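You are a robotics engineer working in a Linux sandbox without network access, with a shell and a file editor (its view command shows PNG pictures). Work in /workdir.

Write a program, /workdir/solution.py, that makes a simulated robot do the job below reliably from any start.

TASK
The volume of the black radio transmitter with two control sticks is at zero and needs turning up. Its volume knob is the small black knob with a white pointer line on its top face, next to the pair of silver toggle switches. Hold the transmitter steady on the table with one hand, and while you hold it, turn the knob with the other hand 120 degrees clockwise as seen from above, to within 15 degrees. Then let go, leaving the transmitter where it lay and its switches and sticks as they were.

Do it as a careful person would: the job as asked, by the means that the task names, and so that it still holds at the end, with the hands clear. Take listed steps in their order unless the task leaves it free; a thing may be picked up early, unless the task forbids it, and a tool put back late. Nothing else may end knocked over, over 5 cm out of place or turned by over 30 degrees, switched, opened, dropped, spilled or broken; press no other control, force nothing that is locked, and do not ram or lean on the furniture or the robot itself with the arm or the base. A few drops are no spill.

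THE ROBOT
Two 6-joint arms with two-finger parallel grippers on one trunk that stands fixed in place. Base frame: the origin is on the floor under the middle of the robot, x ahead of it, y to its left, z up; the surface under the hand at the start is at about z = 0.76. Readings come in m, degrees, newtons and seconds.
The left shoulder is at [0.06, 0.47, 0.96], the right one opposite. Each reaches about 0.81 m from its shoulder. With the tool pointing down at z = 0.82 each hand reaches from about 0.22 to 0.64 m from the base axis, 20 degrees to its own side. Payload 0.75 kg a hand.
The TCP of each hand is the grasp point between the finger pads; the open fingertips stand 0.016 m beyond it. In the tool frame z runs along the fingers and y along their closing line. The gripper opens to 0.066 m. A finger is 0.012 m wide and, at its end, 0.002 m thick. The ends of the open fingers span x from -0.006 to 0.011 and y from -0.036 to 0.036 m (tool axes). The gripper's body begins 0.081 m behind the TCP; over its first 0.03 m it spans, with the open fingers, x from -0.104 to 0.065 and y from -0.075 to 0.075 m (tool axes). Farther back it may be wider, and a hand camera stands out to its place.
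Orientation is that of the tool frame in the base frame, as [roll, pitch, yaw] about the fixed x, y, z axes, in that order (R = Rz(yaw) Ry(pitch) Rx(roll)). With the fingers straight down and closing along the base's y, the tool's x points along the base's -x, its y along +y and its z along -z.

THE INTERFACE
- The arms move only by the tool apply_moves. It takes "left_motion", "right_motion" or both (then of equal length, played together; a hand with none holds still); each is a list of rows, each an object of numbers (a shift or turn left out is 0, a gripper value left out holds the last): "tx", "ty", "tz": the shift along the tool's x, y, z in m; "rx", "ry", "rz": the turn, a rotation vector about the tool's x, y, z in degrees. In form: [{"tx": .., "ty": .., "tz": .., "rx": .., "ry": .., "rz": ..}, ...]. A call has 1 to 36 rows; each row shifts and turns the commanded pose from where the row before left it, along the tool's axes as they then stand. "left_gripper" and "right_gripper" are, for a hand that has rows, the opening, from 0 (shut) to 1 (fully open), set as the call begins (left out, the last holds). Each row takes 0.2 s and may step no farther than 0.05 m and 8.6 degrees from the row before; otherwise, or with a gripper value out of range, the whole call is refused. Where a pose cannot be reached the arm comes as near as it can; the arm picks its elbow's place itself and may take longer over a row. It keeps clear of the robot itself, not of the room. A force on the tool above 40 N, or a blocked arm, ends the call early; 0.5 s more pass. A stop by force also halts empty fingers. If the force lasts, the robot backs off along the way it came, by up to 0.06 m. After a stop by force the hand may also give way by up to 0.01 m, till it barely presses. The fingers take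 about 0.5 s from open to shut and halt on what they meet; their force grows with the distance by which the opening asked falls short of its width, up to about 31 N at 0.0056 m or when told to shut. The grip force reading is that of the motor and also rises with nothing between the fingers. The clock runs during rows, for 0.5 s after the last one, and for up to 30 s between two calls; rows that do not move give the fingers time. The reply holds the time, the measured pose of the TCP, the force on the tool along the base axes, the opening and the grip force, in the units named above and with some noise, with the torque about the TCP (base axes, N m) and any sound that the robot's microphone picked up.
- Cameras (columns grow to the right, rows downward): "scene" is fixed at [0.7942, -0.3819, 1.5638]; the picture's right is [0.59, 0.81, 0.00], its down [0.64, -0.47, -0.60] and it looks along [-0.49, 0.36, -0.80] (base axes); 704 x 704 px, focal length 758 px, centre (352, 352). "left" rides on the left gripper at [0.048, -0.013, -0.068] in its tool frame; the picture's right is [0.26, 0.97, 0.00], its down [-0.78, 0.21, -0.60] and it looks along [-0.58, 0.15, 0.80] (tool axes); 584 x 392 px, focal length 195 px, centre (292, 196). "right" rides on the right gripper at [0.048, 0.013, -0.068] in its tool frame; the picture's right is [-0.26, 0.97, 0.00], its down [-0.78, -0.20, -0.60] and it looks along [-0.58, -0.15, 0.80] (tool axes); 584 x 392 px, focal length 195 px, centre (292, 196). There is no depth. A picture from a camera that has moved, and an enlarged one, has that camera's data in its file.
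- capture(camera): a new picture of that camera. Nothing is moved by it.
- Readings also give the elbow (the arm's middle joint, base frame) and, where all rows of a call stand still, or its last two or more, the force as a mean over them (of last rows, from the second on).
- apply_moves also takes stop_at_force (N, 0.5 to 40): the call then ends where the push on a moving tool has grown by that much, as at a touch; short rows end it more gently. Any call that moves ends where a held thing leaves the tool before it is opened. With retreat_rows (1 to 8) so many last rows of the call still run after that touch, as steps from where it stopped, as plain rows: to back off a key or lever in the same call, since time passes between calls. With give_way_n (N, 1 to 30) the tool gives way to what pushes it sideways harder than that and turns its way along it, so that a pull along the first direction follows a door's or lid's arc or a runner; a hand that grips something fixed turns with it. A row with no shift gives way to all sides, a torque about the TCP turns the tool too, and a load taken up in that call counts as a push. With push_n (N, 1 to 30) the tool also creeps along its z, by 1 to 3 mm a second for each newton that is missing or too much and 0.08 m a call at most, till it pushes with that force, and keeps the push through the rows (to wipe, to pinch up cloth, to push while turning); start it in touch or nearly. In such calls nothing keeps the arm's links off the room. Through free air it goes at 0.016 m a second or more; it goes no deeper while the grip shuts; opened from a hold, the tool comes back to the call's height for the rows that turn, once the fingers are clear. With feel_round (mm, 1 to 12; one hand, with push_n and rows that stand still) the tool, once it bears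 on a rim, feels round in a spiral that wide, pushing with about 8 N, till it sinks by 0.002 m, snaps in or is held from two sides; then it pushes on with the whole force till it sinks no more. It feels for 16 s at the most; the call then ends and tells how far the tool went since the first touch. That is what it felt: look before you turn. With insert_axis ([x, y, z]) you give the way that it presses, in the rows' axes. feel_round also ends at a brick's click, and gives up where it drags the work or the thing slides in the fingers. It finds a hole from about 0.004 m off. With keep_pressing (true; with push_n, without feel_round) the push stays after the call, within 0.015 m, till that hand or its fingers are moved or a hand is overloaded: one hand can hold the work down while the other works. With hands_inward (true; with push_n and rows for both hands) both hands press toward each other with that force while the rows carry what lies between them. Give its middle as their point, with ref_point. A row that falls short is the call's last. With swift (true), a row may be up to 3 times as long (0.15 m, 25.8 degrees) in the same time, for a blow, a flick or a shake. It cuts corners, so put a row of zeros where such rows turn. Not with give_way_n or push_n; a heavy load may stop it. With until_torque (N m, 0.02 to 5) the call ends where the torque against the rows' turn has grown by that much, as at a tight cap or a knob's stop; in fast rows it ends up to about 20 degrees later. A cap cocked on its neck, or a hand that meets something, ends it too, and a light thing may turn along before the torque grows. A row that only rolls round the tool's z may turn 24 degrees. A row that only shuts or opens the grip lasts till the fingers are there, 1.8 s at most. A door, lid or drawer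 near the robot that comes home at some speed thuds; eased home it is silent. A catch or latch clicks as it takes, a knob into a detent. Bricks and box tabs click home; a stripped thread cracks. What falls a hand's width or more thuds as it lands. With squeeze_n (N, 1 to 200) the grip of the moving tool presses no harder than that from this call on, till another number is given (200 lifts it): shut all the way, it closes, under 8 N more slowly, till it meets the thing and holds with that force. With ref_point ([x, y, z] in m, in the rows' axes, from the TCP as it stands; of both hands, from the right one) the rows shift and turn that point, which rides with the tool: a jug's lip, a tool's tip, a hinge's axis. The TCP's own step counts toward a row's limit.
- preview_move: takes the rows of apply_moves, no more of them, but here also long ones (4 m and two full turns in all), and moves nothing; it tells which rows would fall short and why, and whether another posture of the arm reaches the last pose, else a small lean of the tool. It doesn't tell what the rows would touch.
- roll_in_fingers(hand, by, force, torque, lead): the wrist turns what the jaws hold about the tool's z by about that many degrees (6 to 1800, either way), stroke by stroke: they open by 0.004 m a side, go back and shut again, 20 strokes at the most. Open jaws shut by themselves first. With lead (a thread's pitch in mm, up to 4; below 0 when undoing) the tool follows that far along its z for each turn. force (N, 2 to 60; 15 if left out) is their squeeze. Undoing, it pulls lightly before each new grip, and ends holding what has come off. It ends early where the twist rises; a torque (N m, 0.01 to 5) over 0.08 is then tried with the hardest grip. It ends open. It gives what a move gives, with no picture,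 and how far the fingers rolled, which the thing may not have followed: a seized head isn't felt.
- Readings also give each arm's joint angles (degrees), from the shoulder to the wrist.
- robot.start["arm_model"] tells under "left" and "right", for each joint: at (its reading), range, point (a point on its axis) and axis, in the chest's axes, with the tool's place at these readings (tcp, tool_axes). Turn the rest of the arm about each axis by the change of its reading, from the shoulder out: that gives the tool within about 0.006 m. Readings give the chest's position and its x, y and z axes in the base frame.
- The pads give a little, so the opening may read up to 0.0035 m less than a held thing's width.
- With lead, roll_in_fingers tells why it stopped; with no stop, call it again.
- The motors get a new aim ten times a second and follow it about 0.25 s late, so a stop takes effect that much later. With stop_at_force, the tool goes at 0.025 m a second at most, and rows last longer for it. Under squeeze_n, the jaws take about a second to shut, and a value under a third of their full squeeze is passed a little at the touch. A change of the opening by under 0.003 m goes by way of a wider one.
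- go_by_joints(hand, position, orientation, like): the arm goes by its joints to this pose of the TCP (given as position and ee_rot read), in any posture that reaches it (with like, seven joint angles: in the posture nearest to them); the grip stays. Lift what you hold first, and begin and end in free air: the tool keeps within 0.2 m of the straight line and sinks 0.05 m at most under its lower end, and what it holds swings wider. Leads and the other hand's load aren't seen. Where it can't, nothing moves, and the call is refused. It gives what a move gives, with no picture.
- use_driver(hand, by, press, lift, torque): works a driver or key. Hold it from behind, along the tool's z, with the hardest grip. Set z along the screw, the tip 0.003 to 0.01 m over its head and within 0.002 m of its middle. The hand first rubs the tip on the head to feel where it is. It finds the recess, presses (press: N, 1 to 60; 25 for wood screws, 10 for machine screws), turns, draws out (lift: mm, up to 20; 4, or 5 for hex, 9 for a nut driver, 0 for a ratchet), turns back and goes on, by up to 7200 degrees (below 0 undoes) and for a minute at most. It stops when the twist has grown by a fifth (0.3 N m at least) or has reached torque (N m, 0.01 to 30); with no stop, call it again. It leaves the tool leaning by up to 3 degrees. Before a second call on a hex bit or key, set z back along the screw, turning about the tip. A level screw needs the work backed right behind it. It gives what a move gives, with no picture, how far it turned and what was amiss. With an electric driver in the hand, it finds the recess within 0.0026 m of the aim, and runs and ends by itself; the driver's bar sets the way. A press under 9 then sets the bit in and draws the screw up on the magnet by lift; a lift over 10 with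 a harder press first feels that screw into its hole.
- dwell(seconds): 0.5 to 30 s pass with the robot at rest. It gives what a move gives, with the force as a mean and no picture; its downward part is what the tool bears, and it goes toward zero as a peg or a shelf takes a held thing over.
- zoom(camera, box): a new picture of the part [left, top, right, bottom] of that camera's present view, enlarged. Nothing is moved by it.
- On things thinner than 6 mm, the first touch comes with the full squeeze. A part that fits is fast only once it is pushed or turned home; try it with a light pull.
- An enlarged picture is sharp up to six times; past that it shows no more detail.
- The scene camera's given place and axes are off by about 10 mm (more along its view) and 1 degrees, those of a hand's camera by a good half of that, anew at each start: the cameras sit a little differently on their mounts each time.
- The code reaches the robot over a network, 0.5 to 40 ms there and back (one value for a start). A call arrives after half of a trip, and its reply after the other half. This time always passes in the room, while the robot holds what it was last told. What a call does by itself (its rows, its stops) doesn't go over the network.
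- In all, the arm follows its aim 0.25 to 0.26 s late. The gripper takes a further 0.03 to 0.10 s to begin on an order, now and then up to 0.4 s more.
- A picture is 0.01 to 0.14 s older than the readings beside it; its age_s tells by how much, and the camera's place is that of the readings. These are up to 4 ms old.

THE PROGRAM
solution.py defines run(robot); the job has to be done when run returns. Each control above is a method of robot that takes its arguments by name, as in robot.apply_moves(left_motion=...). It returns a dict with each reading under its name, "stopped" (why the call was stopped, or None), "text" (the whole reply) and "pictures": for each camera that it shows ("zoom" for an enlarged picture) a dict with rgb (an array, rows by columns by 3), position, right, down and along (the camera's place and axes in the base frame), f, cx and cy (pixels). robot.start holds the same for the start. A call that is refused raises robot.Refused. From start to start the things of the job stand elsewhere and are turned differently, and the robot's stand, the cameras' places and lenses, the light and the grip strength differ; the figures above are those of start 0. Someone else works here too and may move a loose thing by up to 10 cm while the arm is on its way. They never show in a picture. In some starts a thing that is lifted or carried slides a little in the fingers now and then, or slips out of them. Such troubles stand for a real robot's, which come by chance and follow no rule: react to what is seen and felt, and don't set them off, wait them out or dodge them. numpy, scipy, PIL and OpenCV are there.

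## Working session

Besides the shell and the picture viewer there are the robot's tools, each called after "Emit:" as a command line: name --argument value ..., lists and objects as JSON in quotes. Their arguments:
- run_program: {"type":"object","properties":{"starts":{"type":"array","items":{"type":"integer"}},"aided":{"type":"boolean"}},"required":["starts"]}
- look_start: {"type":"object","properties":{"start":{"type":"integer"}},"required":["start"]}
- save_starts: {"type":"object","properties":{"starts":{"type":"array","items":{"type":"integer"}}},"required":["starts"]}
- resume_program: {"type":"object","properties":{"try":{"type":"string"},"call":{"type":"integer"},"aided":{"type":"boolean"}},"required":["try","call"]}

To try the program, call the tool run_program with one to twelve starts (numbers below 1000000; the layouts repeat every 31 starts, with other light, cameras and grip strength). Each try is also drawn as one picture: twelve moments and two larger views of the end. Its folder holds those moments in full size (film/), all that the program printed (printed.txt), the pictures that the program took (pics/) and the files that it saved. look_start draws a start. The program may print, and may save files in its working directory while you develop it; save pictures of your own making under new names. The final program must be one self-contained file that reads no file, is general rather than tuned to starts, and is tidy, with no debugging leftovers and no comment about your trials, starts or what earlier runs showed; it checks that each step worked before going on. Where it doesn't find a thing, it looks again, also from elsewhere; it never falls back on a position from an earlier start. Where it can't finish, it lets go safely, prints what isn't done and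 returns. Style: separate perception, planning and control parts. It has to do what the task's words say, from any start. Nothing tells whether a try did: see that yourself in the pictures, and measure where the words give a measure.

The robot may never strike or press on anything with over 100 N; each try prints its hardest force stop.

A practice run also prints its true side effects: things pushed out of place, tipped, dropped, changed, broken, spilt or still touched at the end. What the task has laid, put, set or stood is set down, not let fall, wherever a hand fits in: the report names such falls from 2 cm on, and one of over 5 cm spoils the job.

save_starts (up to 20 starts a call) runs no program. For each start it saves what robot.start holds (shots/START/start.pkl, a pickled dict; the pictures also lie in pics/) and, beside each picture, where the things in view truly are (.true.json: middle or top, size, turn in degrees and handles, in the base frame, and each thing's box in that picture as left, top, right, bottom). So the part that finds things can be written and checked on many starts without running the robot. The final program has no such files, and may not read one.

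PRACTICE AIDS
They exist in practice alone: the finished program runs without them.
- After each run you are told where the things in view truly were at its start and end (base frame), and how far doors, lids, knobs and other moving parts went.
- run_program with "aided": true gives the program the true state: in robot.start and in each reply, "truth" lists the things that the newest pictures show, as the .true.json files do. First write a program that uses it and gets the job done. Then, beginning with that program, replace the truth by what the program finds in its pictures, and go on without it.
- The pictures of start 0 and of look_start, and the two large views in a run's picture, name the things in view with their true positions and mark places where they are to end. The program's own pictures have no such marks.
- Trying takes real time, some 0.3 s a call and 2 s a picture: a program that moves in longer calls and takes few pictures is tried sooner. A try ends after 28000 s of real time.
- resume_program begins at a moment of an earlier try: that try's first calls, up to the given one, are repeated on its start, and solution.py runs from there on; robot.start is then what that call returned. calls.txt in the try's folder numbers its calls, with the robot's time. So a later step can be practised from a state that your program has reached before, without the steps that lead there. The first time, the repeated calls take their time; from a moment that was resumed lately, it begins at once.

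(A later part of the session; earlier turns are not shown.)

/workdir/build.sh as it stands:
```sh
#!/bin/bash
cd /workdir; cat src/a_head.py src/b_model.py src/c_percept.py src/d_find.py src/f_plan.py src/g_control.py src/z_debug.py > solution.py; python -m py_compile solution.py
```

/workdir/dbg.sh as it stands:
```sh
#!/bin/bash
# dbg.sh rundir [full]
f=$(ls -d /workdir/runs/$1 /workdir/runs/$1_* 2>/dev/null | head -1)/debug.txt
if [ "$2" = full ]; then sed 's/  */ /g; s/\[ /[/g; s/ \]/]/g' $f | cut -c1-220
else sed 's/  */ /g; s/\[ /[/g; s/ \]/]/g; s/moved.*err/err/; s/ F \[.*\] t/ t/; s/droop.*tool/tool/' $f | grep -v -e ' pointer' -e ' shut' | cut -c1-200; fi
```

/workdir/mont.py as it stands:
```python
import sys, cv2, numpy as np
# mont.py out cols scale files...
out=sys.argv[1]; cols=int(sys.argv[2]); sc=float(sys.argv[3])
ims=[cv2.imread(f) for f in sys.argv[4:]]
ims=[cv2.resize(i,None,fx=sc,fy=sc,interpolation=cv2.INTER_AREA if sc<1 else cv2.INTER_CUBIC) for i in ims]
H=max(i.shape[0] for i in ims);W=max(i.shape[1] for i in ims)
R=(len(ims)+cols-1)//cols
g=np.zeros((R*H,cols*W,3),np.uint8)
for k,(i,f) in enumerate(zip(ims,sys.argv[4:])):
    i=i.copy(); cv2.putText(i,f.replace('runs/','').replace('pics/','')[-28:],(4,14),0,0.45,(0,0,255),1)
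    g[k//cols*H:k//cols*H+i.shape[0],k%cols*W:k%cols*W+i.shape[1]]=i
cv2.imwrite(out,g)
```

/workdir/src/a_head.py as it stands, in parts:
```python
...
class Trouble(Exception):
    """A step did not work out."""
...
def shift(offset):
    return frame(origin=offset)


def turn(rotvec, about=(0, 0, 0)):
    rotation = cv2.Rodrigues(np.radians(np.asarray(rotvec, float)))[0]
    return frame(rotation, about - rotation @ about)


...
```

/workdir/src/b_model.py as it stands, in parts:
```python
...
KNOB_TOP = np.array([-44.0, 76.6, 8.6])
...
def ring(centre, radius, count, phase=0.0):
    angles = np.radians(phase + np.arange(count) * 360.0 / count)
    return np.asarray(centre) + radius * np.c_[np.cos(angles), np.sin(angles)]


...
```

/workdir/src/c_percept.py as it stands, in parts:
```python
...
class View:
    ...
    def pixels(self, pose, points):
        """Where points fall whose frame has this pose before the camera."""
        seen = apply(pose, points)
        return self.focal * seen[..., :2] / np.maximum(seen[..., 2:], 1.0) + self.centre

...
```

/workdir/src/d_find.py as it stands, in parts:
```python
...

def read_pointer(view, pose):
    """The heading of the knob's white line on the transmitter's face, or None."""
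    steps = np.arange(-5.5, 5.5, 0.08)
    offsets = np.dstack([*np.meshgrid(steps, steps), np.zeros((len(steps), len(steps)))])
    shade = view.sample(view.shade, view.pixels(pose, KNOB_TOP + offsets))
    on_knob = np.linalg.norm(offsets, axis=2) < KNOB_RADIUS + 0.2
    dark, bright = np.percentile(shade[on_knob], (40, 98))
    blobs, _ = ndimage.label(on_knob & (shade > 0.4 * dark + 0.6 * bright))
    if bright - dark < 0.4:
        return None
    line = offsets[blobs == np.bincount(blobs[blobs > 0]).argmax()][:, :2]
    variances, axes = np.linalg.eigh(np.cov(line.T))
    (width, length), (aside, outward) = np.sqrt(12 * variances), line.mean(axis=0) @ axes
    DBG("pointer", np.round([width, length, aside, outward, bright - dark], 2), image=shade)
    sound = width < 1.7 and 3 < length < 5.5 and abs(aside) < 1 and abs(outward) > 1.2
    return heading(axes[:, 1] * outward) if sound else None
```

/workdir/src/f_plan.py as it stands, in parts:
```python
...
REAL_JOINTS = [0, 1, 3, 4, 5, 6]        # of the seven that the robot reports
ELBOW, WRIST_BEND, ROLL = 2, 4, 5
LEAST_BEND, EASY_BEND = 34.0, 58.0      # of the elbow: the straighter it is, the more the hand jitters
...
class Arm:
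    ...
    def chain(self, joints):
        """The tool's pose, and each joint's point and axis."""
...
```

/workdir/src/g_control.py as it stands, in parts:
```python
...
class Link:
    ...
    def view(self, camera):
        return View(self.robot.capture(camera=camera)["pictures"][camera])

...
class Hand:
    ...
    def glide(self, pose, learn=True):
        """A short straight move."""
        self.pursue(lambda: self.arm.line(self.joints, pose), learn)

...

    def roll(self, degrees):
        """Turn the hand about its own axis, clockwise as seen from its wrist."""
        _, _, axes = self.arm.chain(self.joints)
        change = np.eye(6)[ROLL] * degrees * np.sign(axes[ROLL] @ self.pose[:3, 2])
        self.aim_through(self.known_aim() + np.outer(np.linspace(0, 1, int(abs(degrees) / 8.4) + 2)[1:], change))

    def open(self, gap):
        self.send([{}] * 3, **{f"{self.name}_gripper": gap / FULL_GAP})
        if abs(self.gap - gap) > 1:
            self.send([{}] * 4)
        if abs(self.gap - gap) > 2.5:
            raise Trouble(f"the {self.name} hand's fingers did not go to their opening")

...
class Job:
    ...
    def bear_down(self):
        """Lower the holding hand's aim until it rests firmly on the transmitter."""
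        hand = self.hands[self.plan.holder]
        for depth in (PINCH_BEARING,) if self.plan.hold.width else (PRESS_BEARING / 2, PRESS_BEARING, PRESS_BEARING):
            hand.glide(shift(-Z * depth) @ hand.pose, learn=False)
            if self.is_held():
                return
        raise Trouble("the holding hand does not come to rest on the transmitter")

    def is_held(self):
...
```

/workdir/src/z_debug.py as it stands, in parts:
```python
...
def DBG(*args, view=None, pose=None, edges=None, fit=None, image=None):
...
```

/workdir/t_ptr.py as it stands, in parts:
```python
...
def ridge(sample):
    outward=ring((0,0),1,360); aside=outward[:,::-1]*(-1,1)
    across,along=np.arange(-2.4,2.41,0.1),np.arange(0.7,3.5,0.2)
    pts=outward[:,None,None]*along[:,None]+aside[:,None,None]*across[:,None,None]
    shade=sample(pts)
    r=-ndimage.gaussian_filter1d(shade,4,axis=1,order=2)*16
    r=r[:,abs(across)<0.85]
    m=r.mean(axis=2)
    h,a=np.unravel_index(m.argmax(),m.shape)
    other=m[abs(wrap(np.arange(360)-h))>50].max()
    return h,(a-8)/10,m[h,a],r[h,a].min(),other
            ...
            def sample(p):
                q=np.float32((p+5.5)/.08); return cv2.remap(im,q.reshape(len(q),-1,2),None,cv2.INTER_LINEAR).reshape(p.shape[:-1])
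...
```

```bash
cd /workdir; for r in "0.5,3.75,0.2" "0.4,3.95,0.2" "0.3,3.55,0.2"; do sed "s/np.arange(0.7,3.5,0.2)/np.arange($r)/" t_ptr.py > /tmp/t.py; python /tmp/t.py | tail -6 | tr -s ' '; python /tmp/t.py | grep -e start14 -e start6/ | awk '{printf "%s ", $4}'; echo; done
```

```text
169
[[-1.760e+00 0.000e+00 -3.000e-01 3.000e-01 2.300e-01 2.000e-02]
 [-1.280e+00 2.000e+00 -1.000e-01 3.300e-01 2.800e-01 3.000e-02]
 [ 6.000e-02 9.000e+01 1.000e-01 5.400e-01 4.900e-01 5.000e-02]
 [ 1.510e+00 3.468e+02 3.000e-01 7.500e-01 6.900e-01 7.000e-02]
 [ 2.330e+00 3.590e+02 4.000e-01 8.300e-01 7.800e-01 9.000e-02]] 0.8885928897786306
9.2e+01 8.9e+01 9.1e+01 9.0e+01 8.8e+01 9.1e+01 9.1e+01 9.0e+01 9.0e+01 9.0e+01 9.2e+01 9.2e+01 9.1e+01 9.2e+01 9.1e+01 
169
[[-1.760e+00 0.000e+00 -3.000e-01 3.000e-01 1.900e-01 3.000e-02]
 [-1.280e+00 2.000e+00 -1.000e-01 3.300e-01 2.800e-01 4.000e-02]
 [ 6.000e-02 9.000e+01 1.000e-01 5.300e-01 4.700e-01 5.000e-02]
 [ 1.440e+00 3.468e+02 3.000e-01 7.600e-01 7.000e-01 7.000e-02]
 [ 2.050e+00 3.590e+02 4.000e-01 8.300e-01 7.500e-01 9.000e-02]] 0.8403061902547957
9.2e+01 9.1e+01 9.0e+01 9.0e+01 8.8e+01 9.1e+01 9.0e+01 9.0e+01 9.0e+01 9.0e+01 9.2e+01 9.2e+01 9.1e+01 9.2e+01 9.1e+01 
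169
[[-3.520e+00 0.000e+00 -3.000e-01 2.900e-01 1.800e-01 3.000e-02]
 [-1.360e+00 2.000e+00 -1.000e-01 3.300e-01 2.600e-01 4.000e-02]
 [ 2.000e-02 8.900e+01 1.000e-01 5.300e-01 4.600e-01 6.000e-02]
 [ 1.490e+00 3.468e+02 3.000e-01 7.600e-01 6.900e-01 8.000e-02]
 [ 2.330e+00 3.590e+02 4.000e-01 8.400e-01 7.900e-01 1.000e-01]] 0.9331451574274163
9.e+01 8.9e+01 9.1e+01 8.9e+01 8.8e+01 9.1e+01 9.1e+01 9.0e+01 8.9e+01 9.0e+01 9.2e+01 9.2e+01 9.1e+01 9.2e+01 9.1e+01 
```

```bash
cd /workdir; ls runs/018_start26/film; python mont.py /tmp/m1.png 2 0.9 $(ls runs/018_start26/film/*.png | sed -n '7p;9p') $(ls runs/018_start15/film/*.png | sed -n '7p;9p')
```

```text
00_0s.png
01_10s.png
02_16s.png
03_28s.png
04_41s.png
05_55s.png
06_61s.png
07_72s.png
08_84s.png
09_96s.png
10_101s.png
11_114s.png
```

View /tmp/m1.png

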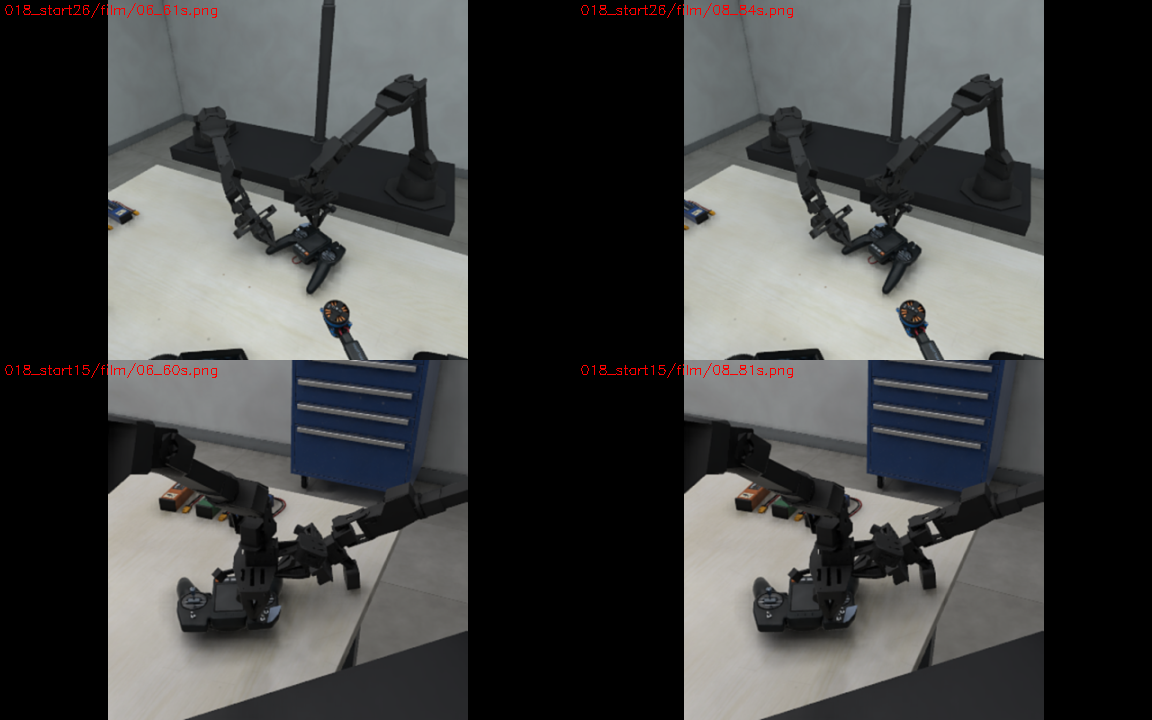

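```bash
cd /workdir; python - <<'E'
p='src/d_find.py'; s=open(p).read()
a=s.index("def read_pointer(")
s=s[:a]+'''def read_pointer(view, pose):
    """The heading of the knob's white line on the transmitter's face, or None.  The glinting rim is left out."""
    outward = np.c_[ring((0, 0), 1, 360), np.zeros(360)][:, None, None]
    along, across = np.arange(0.5, 3.8, 0.2), np.arange(-2.4, 2.5, 0.1)
    probes = KNOB_TOP + outward * along[:, None] + np.cross(Z, outward) * across[:, None, None]
    ridges = -16 * ndimage.gaussian_filter1d(view.sample(view.shade, view.pixels(pose, probes)), 4, axis=1, order=2)
    ridges = ridges[:, abs(across) < 0.85]
    best = np.unravel_index(ridges.mean(axis=2).argmax(), ridges.shape[:2])
    DBG("ridge", best, ridges[best].mean(), ridges[best].min())
    return float(best[0]) if ridges[best].min() > 0.12 else None


'''
open(p,'w').write(s)
p='src/g_control.py'; s=open(p).read()
s=s.replace('''            if self.is_held():
                return
        raise Trouble("the holding hand does not''','''            DBG("pic", self.link.view(hand.name).size)
            if self.is_held():
                return
        raise Trouble("the holding hand does not''')
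open(p,'w').write(s)
E
./build.sh
```

```text
(no output)
```

Emit:
run_program --starts '[57,46,58]'

```text
start 57: the program ran to its end; ended at 117 s after 74 calls; force stops 0; side effects: none; picture: runs/019_start57/film.png
truly, at the start (base frame, m): radio transmitter middle [0.467, 0.215, 0.786], turned 69.0 degrees; transmitter volume knob middle [0.38, 0.202, 0.815], turned to 0.0 degrees (shut 0.0, open 240.0); transmitter mode switch middle [0.38, 0.179, 0.82], turned to -22.0 degrees (shut -22.0, open 22.0); transmitter arm switch middle [0.367, 0.191, 0.82], turned to -22.0 degrees (shut -22.0, open 22.0); throttle stick middle [0.431, 0.166, 0.828], turned to -25.0 degrees (shut -25.0, open 25.0); yaw gimbal middle [0.422, 0.17, 0.811], turned to 0.0 degrees (shut 0.0, open 25.0); transmitter backlight switch middle [0.423, 0.295, 0.82], turned to -22.0 degrees (shut -22.0, open 22.0); transmitter calibrate button middle [0.481, 0.186, 0.816], slid to -0.0 (shut 0.0, open 0.001); pitch stick middle [0.466, 0.28, 0.83], turned to 0.0 degrees (shut 0.0, open 25.0); transmitter beeper button middle [0.486, 0.198, 0.816], slid to -0.0 (shut 0.0, open 0.001); roll gimbal middle [0.466, 0.28, 0.811], turned to -0.0 degrees (shut 0.0, open 25.0); transmitter bind button middle [0.491, 0.211, 0.816], slid to -0.0 (shut 0.0, open 0.001); transmitter power button middle [0.496, 0.224, 0.816], slid to -0.0 (shut 0.0, open 0.001)
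truly, at the end (base frame, m): radio transmitter middle [0.466, 0.213, 0.786], turned 66.0 degrees; transmitter volume knob middle [0.378, 0.204, 0.815], turned to 119.4 degrees (shut 0.0, open 240.0); throttle stick middle [0.428, 0.167, 0.828], turned to -25.0 degrees (shut -25.0, open 25.0); yaw gimbal middle [0.419, 0.17, 0.811], turned to -0.0 degrees (shut 0.0, open 25.0); transmitter mode switch middle [0.377, 0.182, 0.82], turned to -22.0 degrees (shut -22.0, open 22.0); transmitter calibrate button middle [0.478, 0.183, 0.816], slid to -0.0 (shut 0.0, open 0.001); transmitter arm switch middle [0.365, 0.194, 0.82], turned to -22.0 degrees (shut -22.0, open 22.0); transmitter backlight switch middle [0.426, 0.295, 0.82], turned to -22.0 degrees (shut -22.0, open 22.0); transmitter beeper button middle [0.484, 0.196, 0.816], slid to -0.0 (shut 0.0, open 0.001); pitch stick middle [0.467, 0.279, 0.83], turned to -0.0 degrees (shut 0.0, open 25.0); transmitter bind button middle [0.49, 0.209, 0.816], slid to -0.0 (shut 0.0, open 0.001); roll gimbal middle [0.467, 0.279, 0.811], turned to -0.0 degrees (shut 0.0, open 25.0); transmitter power button middle [0.495, 0.221, 0.816], slid to -0.0 (shut 0.0, open 0.001); front right motor middle [0.737, 0.377, 0.97], turned to -0.0 degrees (shut 0.0, open 360.0); camera power button middle [0.731, 0.573, 0.906], slid to -0.0 (shut 0.0, open 0.001); camera record button middle [0.709, 0.627, 0.906], slid to -0.0 (shut 0.0, open 0.001)
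truly, parts that move: transmitter volume knob turns from 0 (shut) to 240 (open) degrees: 0 at the start, 0 to 119.4 on the way, 119.4 at the end; transmitter mode switch turns from -22 (shut) to 22 (open) degrees: -22 at the start, -22 to -22 on the way, -22 at the end; transmitter arm switch turns from -22 (shut) to 22 (open) degrees: -22 at the start, -22 to -22 on the way, -22 at the end; throttle stick turns from -25 (shut) to 25 (open) degrees: -25 at the start, -25 to -25 on the way, -25 at the end; yaw gimbal turns from 0 (shut) to 25 (open) degrees: 0 at the start, 0 to 0 on the way, -0 at the end; transmitter backlight switch turns from -22 (shut) to 22 (open) degrees: -22 at the start, -22 to -22 on the way, -22 at the end; transmitter calibrate button slides from 0 (shut) to 1 (open) mm: -0 at the start, -0 to -0 on the way, -0 at the end; pitch stick turns from 0 (shut) to 25 (open) degrees: 0 at the start, 0 to 0 on the way, -0 at the end
Done: the knob is turned 119 degrees clockwise and the hands are clear.

start 46: the program ran to its end; ended at 122 s after 78 calls; force stops 0; side effects: none; picture: runs/019_start46/film.png
truly, at the start (base frame, m): radio transmitter middle [0.438, 0.207, 0.786], turned 73.0 degrees; transmitter volume knob middle [0.351, 0.188, 0.815], turned to 0.0 degrees (shut 0.0, open 240.0); pitch stick middle [0.431, 0.272, 0.83], turned to 0.0 degrees (shut 0.0, open 25.0); roll gimbal middle [0.431, 0.272, 0.811], turned to -0.0 degrees (shut 0.0, open 25.0); transmitter arm switch middle [0.34, 0.176, 0.82], turned to -22.0 degrees (shut -22.0, open 22.0); transmitter power button middle [0.466, 0.219, 0.816], slid to -0.0 (shut 0.0, open 0.001); transmitter mode switch middle [0.353, 0.165, 0.82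], turned to -22.0 degrees (shut -22.0, open 22.0); front right motor middle [0.255, 0.788, 0.97], turned to -0.0 degrees (shut 0.0, open 360.0); transmitter bind button middle [0.461, 0.205, 0.816], slid to -0.0 (shut 0.0, open 0.001); throttle stick middle [0.405, 0.156, 0.828], turned to -25.0 degrees (shut -25.0, open 25.0); transmitter beeper button middle [0.457, 0.192, 0.816], slid to -0.0 (shut 0.0, open 0.001); yaw gimbal middle [0.396, 0.159, 0.811], turned to 0.0 degrees (shut 0.0, open 25.0); transmitter calibrate button middle [0.453, 0.179, 0.816], slid to -0.0 (shut 0.0, open 0.001)
truly, at the end (base frame, m): radio transmitter middle [0.436, 0.207, 0.786], turned 71.0 degrees; transmitter volume knob middle [0.349, 0.19, 0.815], turned to 119.6 degrees (shut 0.0, open 240.0); throttle stick middle [0.402, 0.157, 0.828], turned to -25.0 degrees (shut -25.0, open 25.0); pitch stick middle [0.432, 0.272, 0.83], turned to -0.0 degrees (shut 0.0, open 25.0); yaw gimbal middle [0.393, 0.16, 0.811], turned to -0.0 degrees (shut 0.0, open 25.0); transmitter mode switch middle [0.35, 0.168, 0.82], turned to -22.0 degrees (shut -22.0, open 22.0); roll gimbal middle [0.432, 0.272, 0.811], turned to -0.0 degrees (shut 0.0, open 25.0); transmitter arm switch middle [0.337, 0.179, 0.82], turned to -22.0 degrees (shut -22.0, open 22.0); transmitter calibrate button middle [0.451, 0.178, 0.816], slid to -0.0 (shut 0.0, open 0.001); transmitter beeper button middle [0.455, 0.191, 0.816], slid to -0.0 (shut 0.0, open 0.001); transmitter bind button middle [0.46, 0.204, 0.816], slid to -0.0 (shut 0.0, open 0.001); transmitter power button middle [0.464, 0.217, 0.816], slid to -0.0 (shut 0.0, open 0.001); monitor power button middle [0.414, 0.73, 0.785], slid to -0.0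 (shut 0.0, open 0.001); blue battery plug middle [0.687, 0.073, 0.764], turned 39.0 degrees; field monitor middle [0.461, 0.806, 0.822], turned -77.0 degrees
truly, parts that move: transmitter volume knob turns from 0 (shut) to 240 (open) degrees: 0 at the start, 0 to 119.6 on the way, 119.6 at the end; pitch stick turns from 0 (shut) to 25 (open) degrees: 0 at the start, 0 to 0 on the way, -0 at the end; roll gimbal turns from 0 (shut) to 25 (open) degrees: -0 at the start, -0 to -0 on the way, -0 at the end; transmitter arm switch turns from -22 (shut) to 22 (open) degrees: -22 at the start, -22 to -22 on the way, -22 at the end; transmitter power button slides from 0 (shut) to 1 (open) mm: -0 at the start, -0 to -0 on the way, -0 at the end; transmitter mode switch turns from -22 (shut) to 22 (open) degrees: -22 at the start, -22 to -22 on the way, -22 at the end; front right motor turns from 0 (shut) to 360 (open) degrees: -0 at the start, -0 to -0 on the way, -0 at the end; transmitter bind button slides from 0 (shut) to 1 (open) mm: -0 at the start, -0 to -0 on the way, -0 at the end
Done: the knob is turned 119 degrees clockwise and the hands are clear.

start 58: the program ran to its end; ended at 117 s after 80 calls; force stops 0; side effects: none; picture: runs/019_start58/film.png
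truly, at the start (base frame, m): radio transmitter middle [0.586, -0.028, 0.786], turned 92.0 degrees; transmitter volume knob middle [0.511, -0.075, 0.815], turned to 0.0 degrees (shut 0.0, open 240.0); transmitter arm switch middle [0.504, -0.09, 0.82], turned to -22.0 degrees (shut -22.0, open 22.0); transmitter mode switch middle [0.521, -0.095, 0.82], turned to -22.0 degrees (shut -22.0, open 22.0); transmitter backlight switch middle [0.514, 0.028, 0.82], turned to -22.0 degrees (shut -22.0, open 22.0); throttle stick middle [0.572, -0.087, 0.828], turned to -25.0 degrees (shut -25.0, open 25.0); yaw gimbal middle [0.563, -0.087, 0.811], turned to 0.0 degrees (shut 0.0, open 25.0); pitch stick middle [0.559, 0.031, 0.83], turned to 0.0 degrees (shut 0.0, open 25.0); roll gimbal middle [0.559, 0.031, 0.811], turned to -0.0 degrees (shut 0.0, open 25.0); transmitter calibrate button middle [0.611, -0.049, 0.816], slid to -0.0 (shut 0.0, open 0.001); transmitter beeper button middle [0.61, -0.036, 0.816], slid to -0.0 (shut 0.0, open 0.001); transmitter bind button middle [0.609, -0.022, 0.816], slid to -0.0 (shut 0.0, open 0.001); transmitter power button middle [0.609, -0.008, 0.816], slid to -0.0 (shut 0.0, open 0.001); front right motor middle [0.737, 0.277, 0.97], turned to -0.0 degrees (shut 0.0, open 360.0)
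truly, at the end (base frame, m): radio transmitter middle [0.586, -0.027, 0.786], turned 94.0 degrees; transmitter volume knob middle [0.512, -0.075, 0.815], turned to 118.6 degrees (shut 0.0, open 240.0); front right motor middle [0.737, 0.277, 0.97], turned to -0.0 degrees (shut 0.0, open 360.0); pitch stick middle [0.557, 0.032, 0.83], turned to -0.0 degrees (shut 0.0, open 25.0); transmitter backlight switch middle [0.512, 0.027, 0.82], turned to -22.0 degrees (shut -22.0, open 22.0); transmitter mode switch middle [0.522, -0.096, 0.82], turned to -22.0 degrees (shut -22.0, open 22.0); roll gimbal middle [0.557, 0.032, 0.811], turned to 0.0 degrees (shut 0.0, open 25.0); transmitter arm switch middle [0.505, -0.09, 0.82], turned to -22.0 degrees (shut -22.0, open 22.0); throttle stick middle [0.573, -0.086, 0.828], turned to -25.0 degrees (shut -25.0, open 25.0); yaw gimbal middle [0.564, -0.086, 0.811], turned to 0.0 degrees (shut 0.0, open 25.0); transmitter power button middle [0.608, -0.006, 0.816], slid to -0.0 (shut 0.0, open 0.001); transmitter bind button middle [0.609, -0.02, 0.816], slid to -0.0 (shut 0.0, open 0.001); transmitter calibrate button middle [0.611, -0.047, 0.816], slid to -0.0 (shut 0.0, open 0.001); transmitter beeper button middle [0.61, -0.034, 0.816], slid to -0.0 (shut 0.0, open 0.001); camera power button middle [0.731, 0.473, 0.906], slid to -0.0 (shut 0.0, open 0.001); blue battery plug middle [0.538, -0.534, 0.764], turned -6.0 degrees
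truly, parts that move: transmitter volume knob turns from 0 (shut) to 240 (open) degrees: 0 at the start, 0 to 122.7 on the way, 118.6 at the end; transmitter arm switch turns from -22 (shut) to 22 (open) degrees: -22 at the start, -22 to -22 on the way, -22 at the end; transmitter mode switch turns from -22 (shut) to 22 (open) degrees: -22 at the start, -22 to -22 on the way, -22 at the end; transmitter backlight switch turns from -22 (shut) to 22 (open) degrees: -22 at the start, -22 to -22 on the way, -22 at the end; throttle stick turns from -25 (shut) to 25 (open) degrees: -25 at the start, -25 to -25 on the way, -25 at the end; yaw gimbal turns from 0 (shut) to 25 (open) degrees: 0 at the start, 0 to 0 on the way, 0 at the end; pitch stick turns from 0 (shut) to 25 (open) degrees: 0 at the start, 0 to 0 on the way, -0 at the end; roll gimbal turns from 0 (shut) to 25 (open) degrees: -0 at the start, -0 to -0 on the way, 0 at the end
Done: the knob is turned 119 degrees clockwise and the hands are clear.
```

```bash
cd /workdir; for s in 57 46 58; do ./dbg.sh 019_start$s full | grep -e 'held?' -e PLAN | head -3; ls runs/019_start$s/pics | grep -e left.png -e right.png | tr '\n' ' '; echo; done
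F=""; for s in 57 46 58; do F="$F $(ls runs/019_start$s/pics/*left.png runs/019_start$s/pics/*right.png | sort | tail -2 | tr '\n' ' ')"; done; python - $F <<'E'
import sys,cv2,numpy as np
ims=[cv2.resize((255*(cv2.imread(f)/255.)**.55).astype(np.uint8)[110:290,160:424],None,fx=2.4,fy=2.4,interpolation=cv2.INTER_CUBIC) for f in sys.argv[1:]]
cv2.imwrite('/tmp/m1.png',np.vstack([np.hstack(ims[i:i+2]) for i in (0,2,4)]))
E
```

```text
9 PLAN left lean 0.0 -17.000000000000004 [40.62 23. 105.11 -0.06 51.88 -106.45] hold [-96.78 -50.43 -4.96] 50.0 0.0 [49.45 60.18 54.42 48.2 26.37 126.89]
22 held? 6.14870493323383 0.0 [15.4, 14.4, -0.6] [5.19 -0.22 1.01]
25 held? 19.422886534910845 0.0 [14.4, 13.1, 3.5] [10.02 3.73 -3.57]
000_left.png 000_right.png 010_left.png 012_right.png 029_right.png 031_right.png 
10 PLAN left lean 0.0 -17.000000000000004 [43.6 22.98 104.95 -0.06 52.06 -94.59] hold [-97.81 -48.48 -6.17] 54.99999999999999 0.0 [49.07 59.28 59.34 67.36 23. 98.98]
23 held? 6.569337045077873 0.1 [-1.2, -3.8, 2.8] [3.83 0.12 1.27]
26 held? 18.516354409384803 0.1 [3.5, 1.9, 4.4] [10.63 3.86 -4.22]
000_left.png 000_right.png 010_left.png 014_right.png 030_right.png 032_right.png 
8 PLAN right lean 7.999999999999981 -16.76962330050909 [42.06 55.42 45.64 -3.68 71.74 160.82] hold [86.41 -30.63 7.44] 35.0 0.0 [36.2 57.34 50.85 0.8 36.82 70.78]
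21 held? 6.2312999402282685 0.0 [8.1, -5.5, 0.3] [1.29 -2.04 -0.91]
24 held? 18.536925010151435 0.0 [-2.7, 2.6, 5.7] [5.72 -5.89 -6.37]
000_left.png 000_right.png 009_left.png 011_right.png 027_left.png 029_left.png 
```

View /tmp/m1.png

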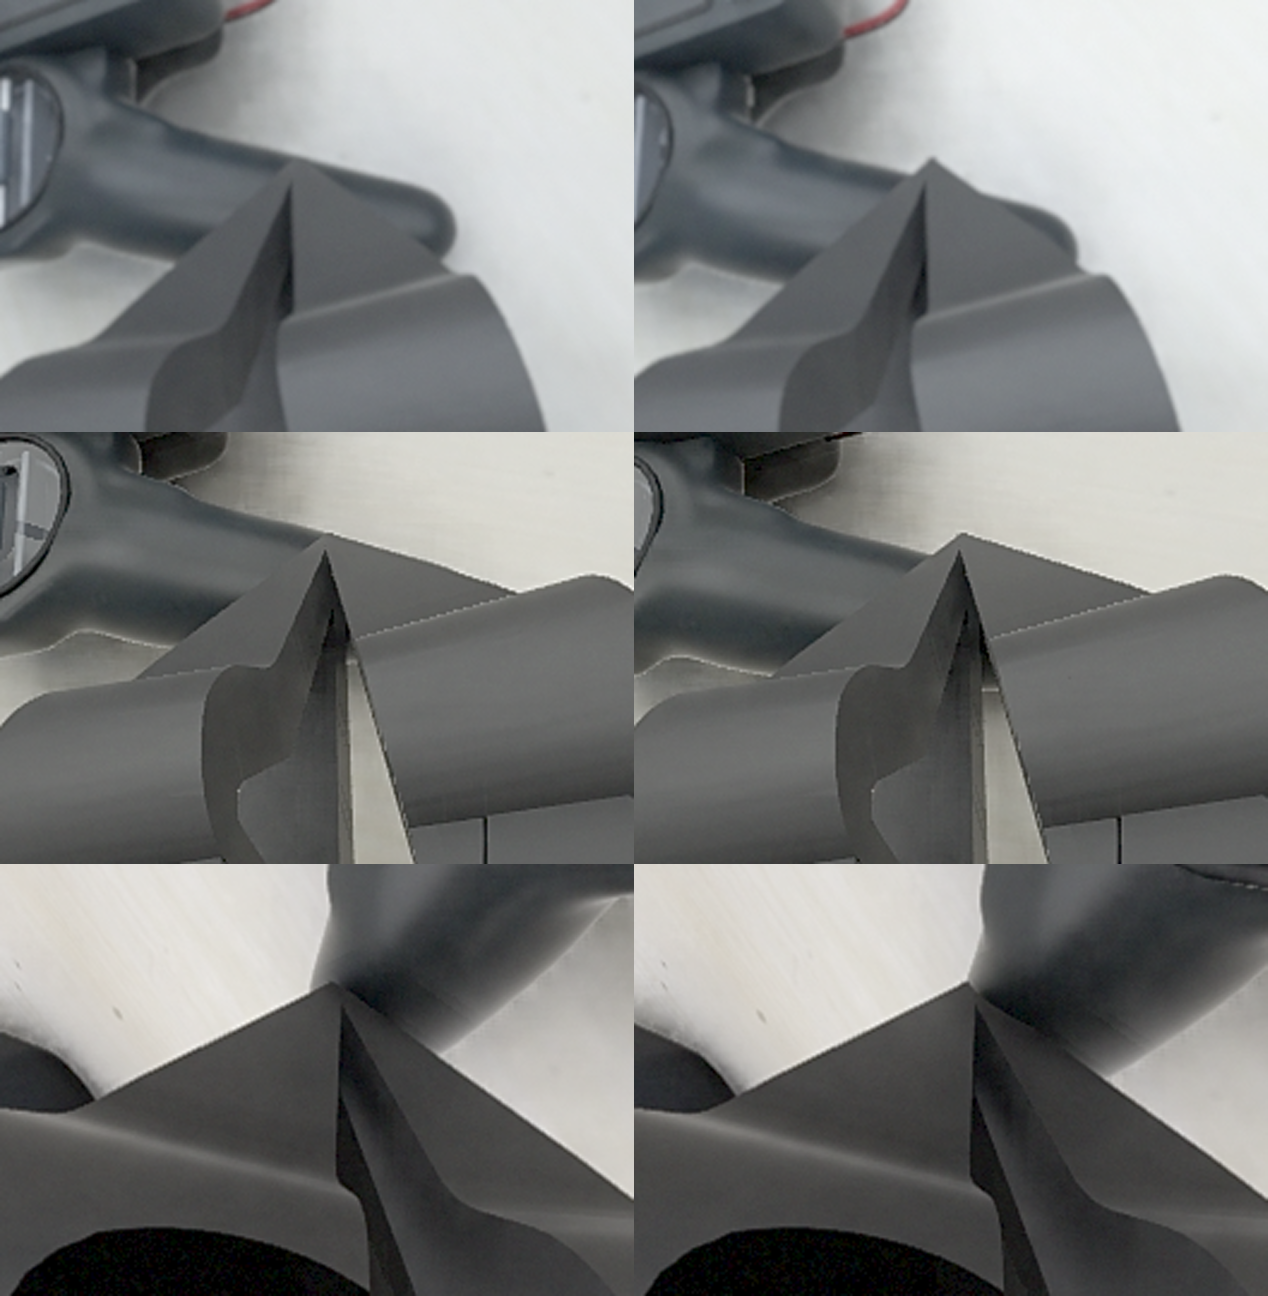

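```bash
cd /workdir; for s in 57 46 58; do ./dbg.sh 019_start$s full | grep -B2 -e 'held?' | grep -v pic | head -4; done
```

```text
20 right moved [0. 1.36 -0.33 1.29 -0.66 -1.51] miss [-0.19 -0.21 -0.3 0.72 -0.43 -0.49] sag [1.47 0.52] fr [1.23 0.53] err [4.23 0.73 6.15] F [15.4, 14.4, -0.6] t 41.2
22 held? 6.14870493323383 0.0 [15.4, 14.4, -0.6] [5.19 -0.22 1.01]
23 right moved [0. 2.89 -1.04 2.54 -1.13 -2.93] miss [-0.11 -1.25 -0.22 1.45 -0.36 -0.97] sag [1.47 0.52] fr [1.23 0.53] err [4.83 3.95 19.42] F [14.4, 13.1, 3.5] t 43.2
25 held? 19.422886534910845 0.0 [14.4, 13.1, 3.5] [10.02 3.73 -3.57]
21 right moved [-0. 1.46 -0.38 3.41 -0.34 -3.56] miss [-0.25 -0.47 -0.3 -1.52 0.04 1.86] sag [1.47 0.32] fr [1.23 0.38] err [3.92 -0.4 6.57] F [-1.2, -3.8, 2.8] t 42.6
23 held? 6.569337045077873 0.1 [-1.2, -3.8, 2.8] [3.83 0.12 1.27]
24 right moved [-0. 3.02 -0.99 6.68 -0.52 -6.97] miss [-0.16 -1.11 -0.71 -0.08 -0.27 0.37] sag [1.47 0.32] fr [1.23 0.38] err [6.8 3.75 18.52] F [3.5, 1.9, 4.4] t 44.7
26 held? 18.516354409384803 0.1 [3.5, 1.9, 4.4] [10.63 3.86 -4.22]
19 left moved [-0. 1.04 0.29 0.05 -1.33 -0.07] miss [-0.01 -0.31 -0.39 0.05 0.13 0.07] sag [1.56 0.44] fr [1.14 0.26] err [1.67 -1.28 6.23] F [8.1, -5.5, 0.3] t 39.1
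21 held? 6.2312999402282685 0.0 [8.1, -5.5, 0.3] [1.29 -2.04 -0.91]
22 left moved [-0. 2.25 0.24 0.11 -2.49 -0.14] miss [0.05 -1.3 -0.33 -0. -0.28 0.24] sag [1.56 0.44] fr [1.14 0.26] err [4.43 -3.85 18.54] F [-2.7, 2.6, 5.7] t 41.1
24 held? 18.536925010151435 0.0 [-2.7, 2.6, 5.7] [5.72 -5.89 -6.37]
```

```bash
cd /workdir; python - <<'E'
p='src/f_plan.py'; s=open(p).read()
s=s.replace("ELBOW, WRIST_BEND, ROLL = 2, 4, 5","SHOULDER, ELBOW, WRIST_BEND, ROLL = 1, 2, 4, 5")
open(p,'w').write(s)
p='src/g_control.py'; s=open(p).read()
s=s.replace('''    def roll(self, degrees):''','''    def sink(self, depth):
        """Aim lower by the shoulder alone: as the softest joint, it then pushes straight down."""
        tool, points, axes = self.arm.chain(self.joints)
        lever = np.cross(axes[SHOULDER], tool[:3, 3] - points[SHOULDER])[2]
        self.glide(turn(-axes[SHOULDER] * np.degrees(depth / lever), points[SHOULDER]) @ tool, learn=False)

    def roll(self, degrees):''')
s=s.replace("            hand.glide(shift(-Z * depth) @ hand.pose, learn=False)\n","            hand.sink(depth)\n")
open(p,'w').write(s)
E
./build.sh
```

```text
(no output)
```

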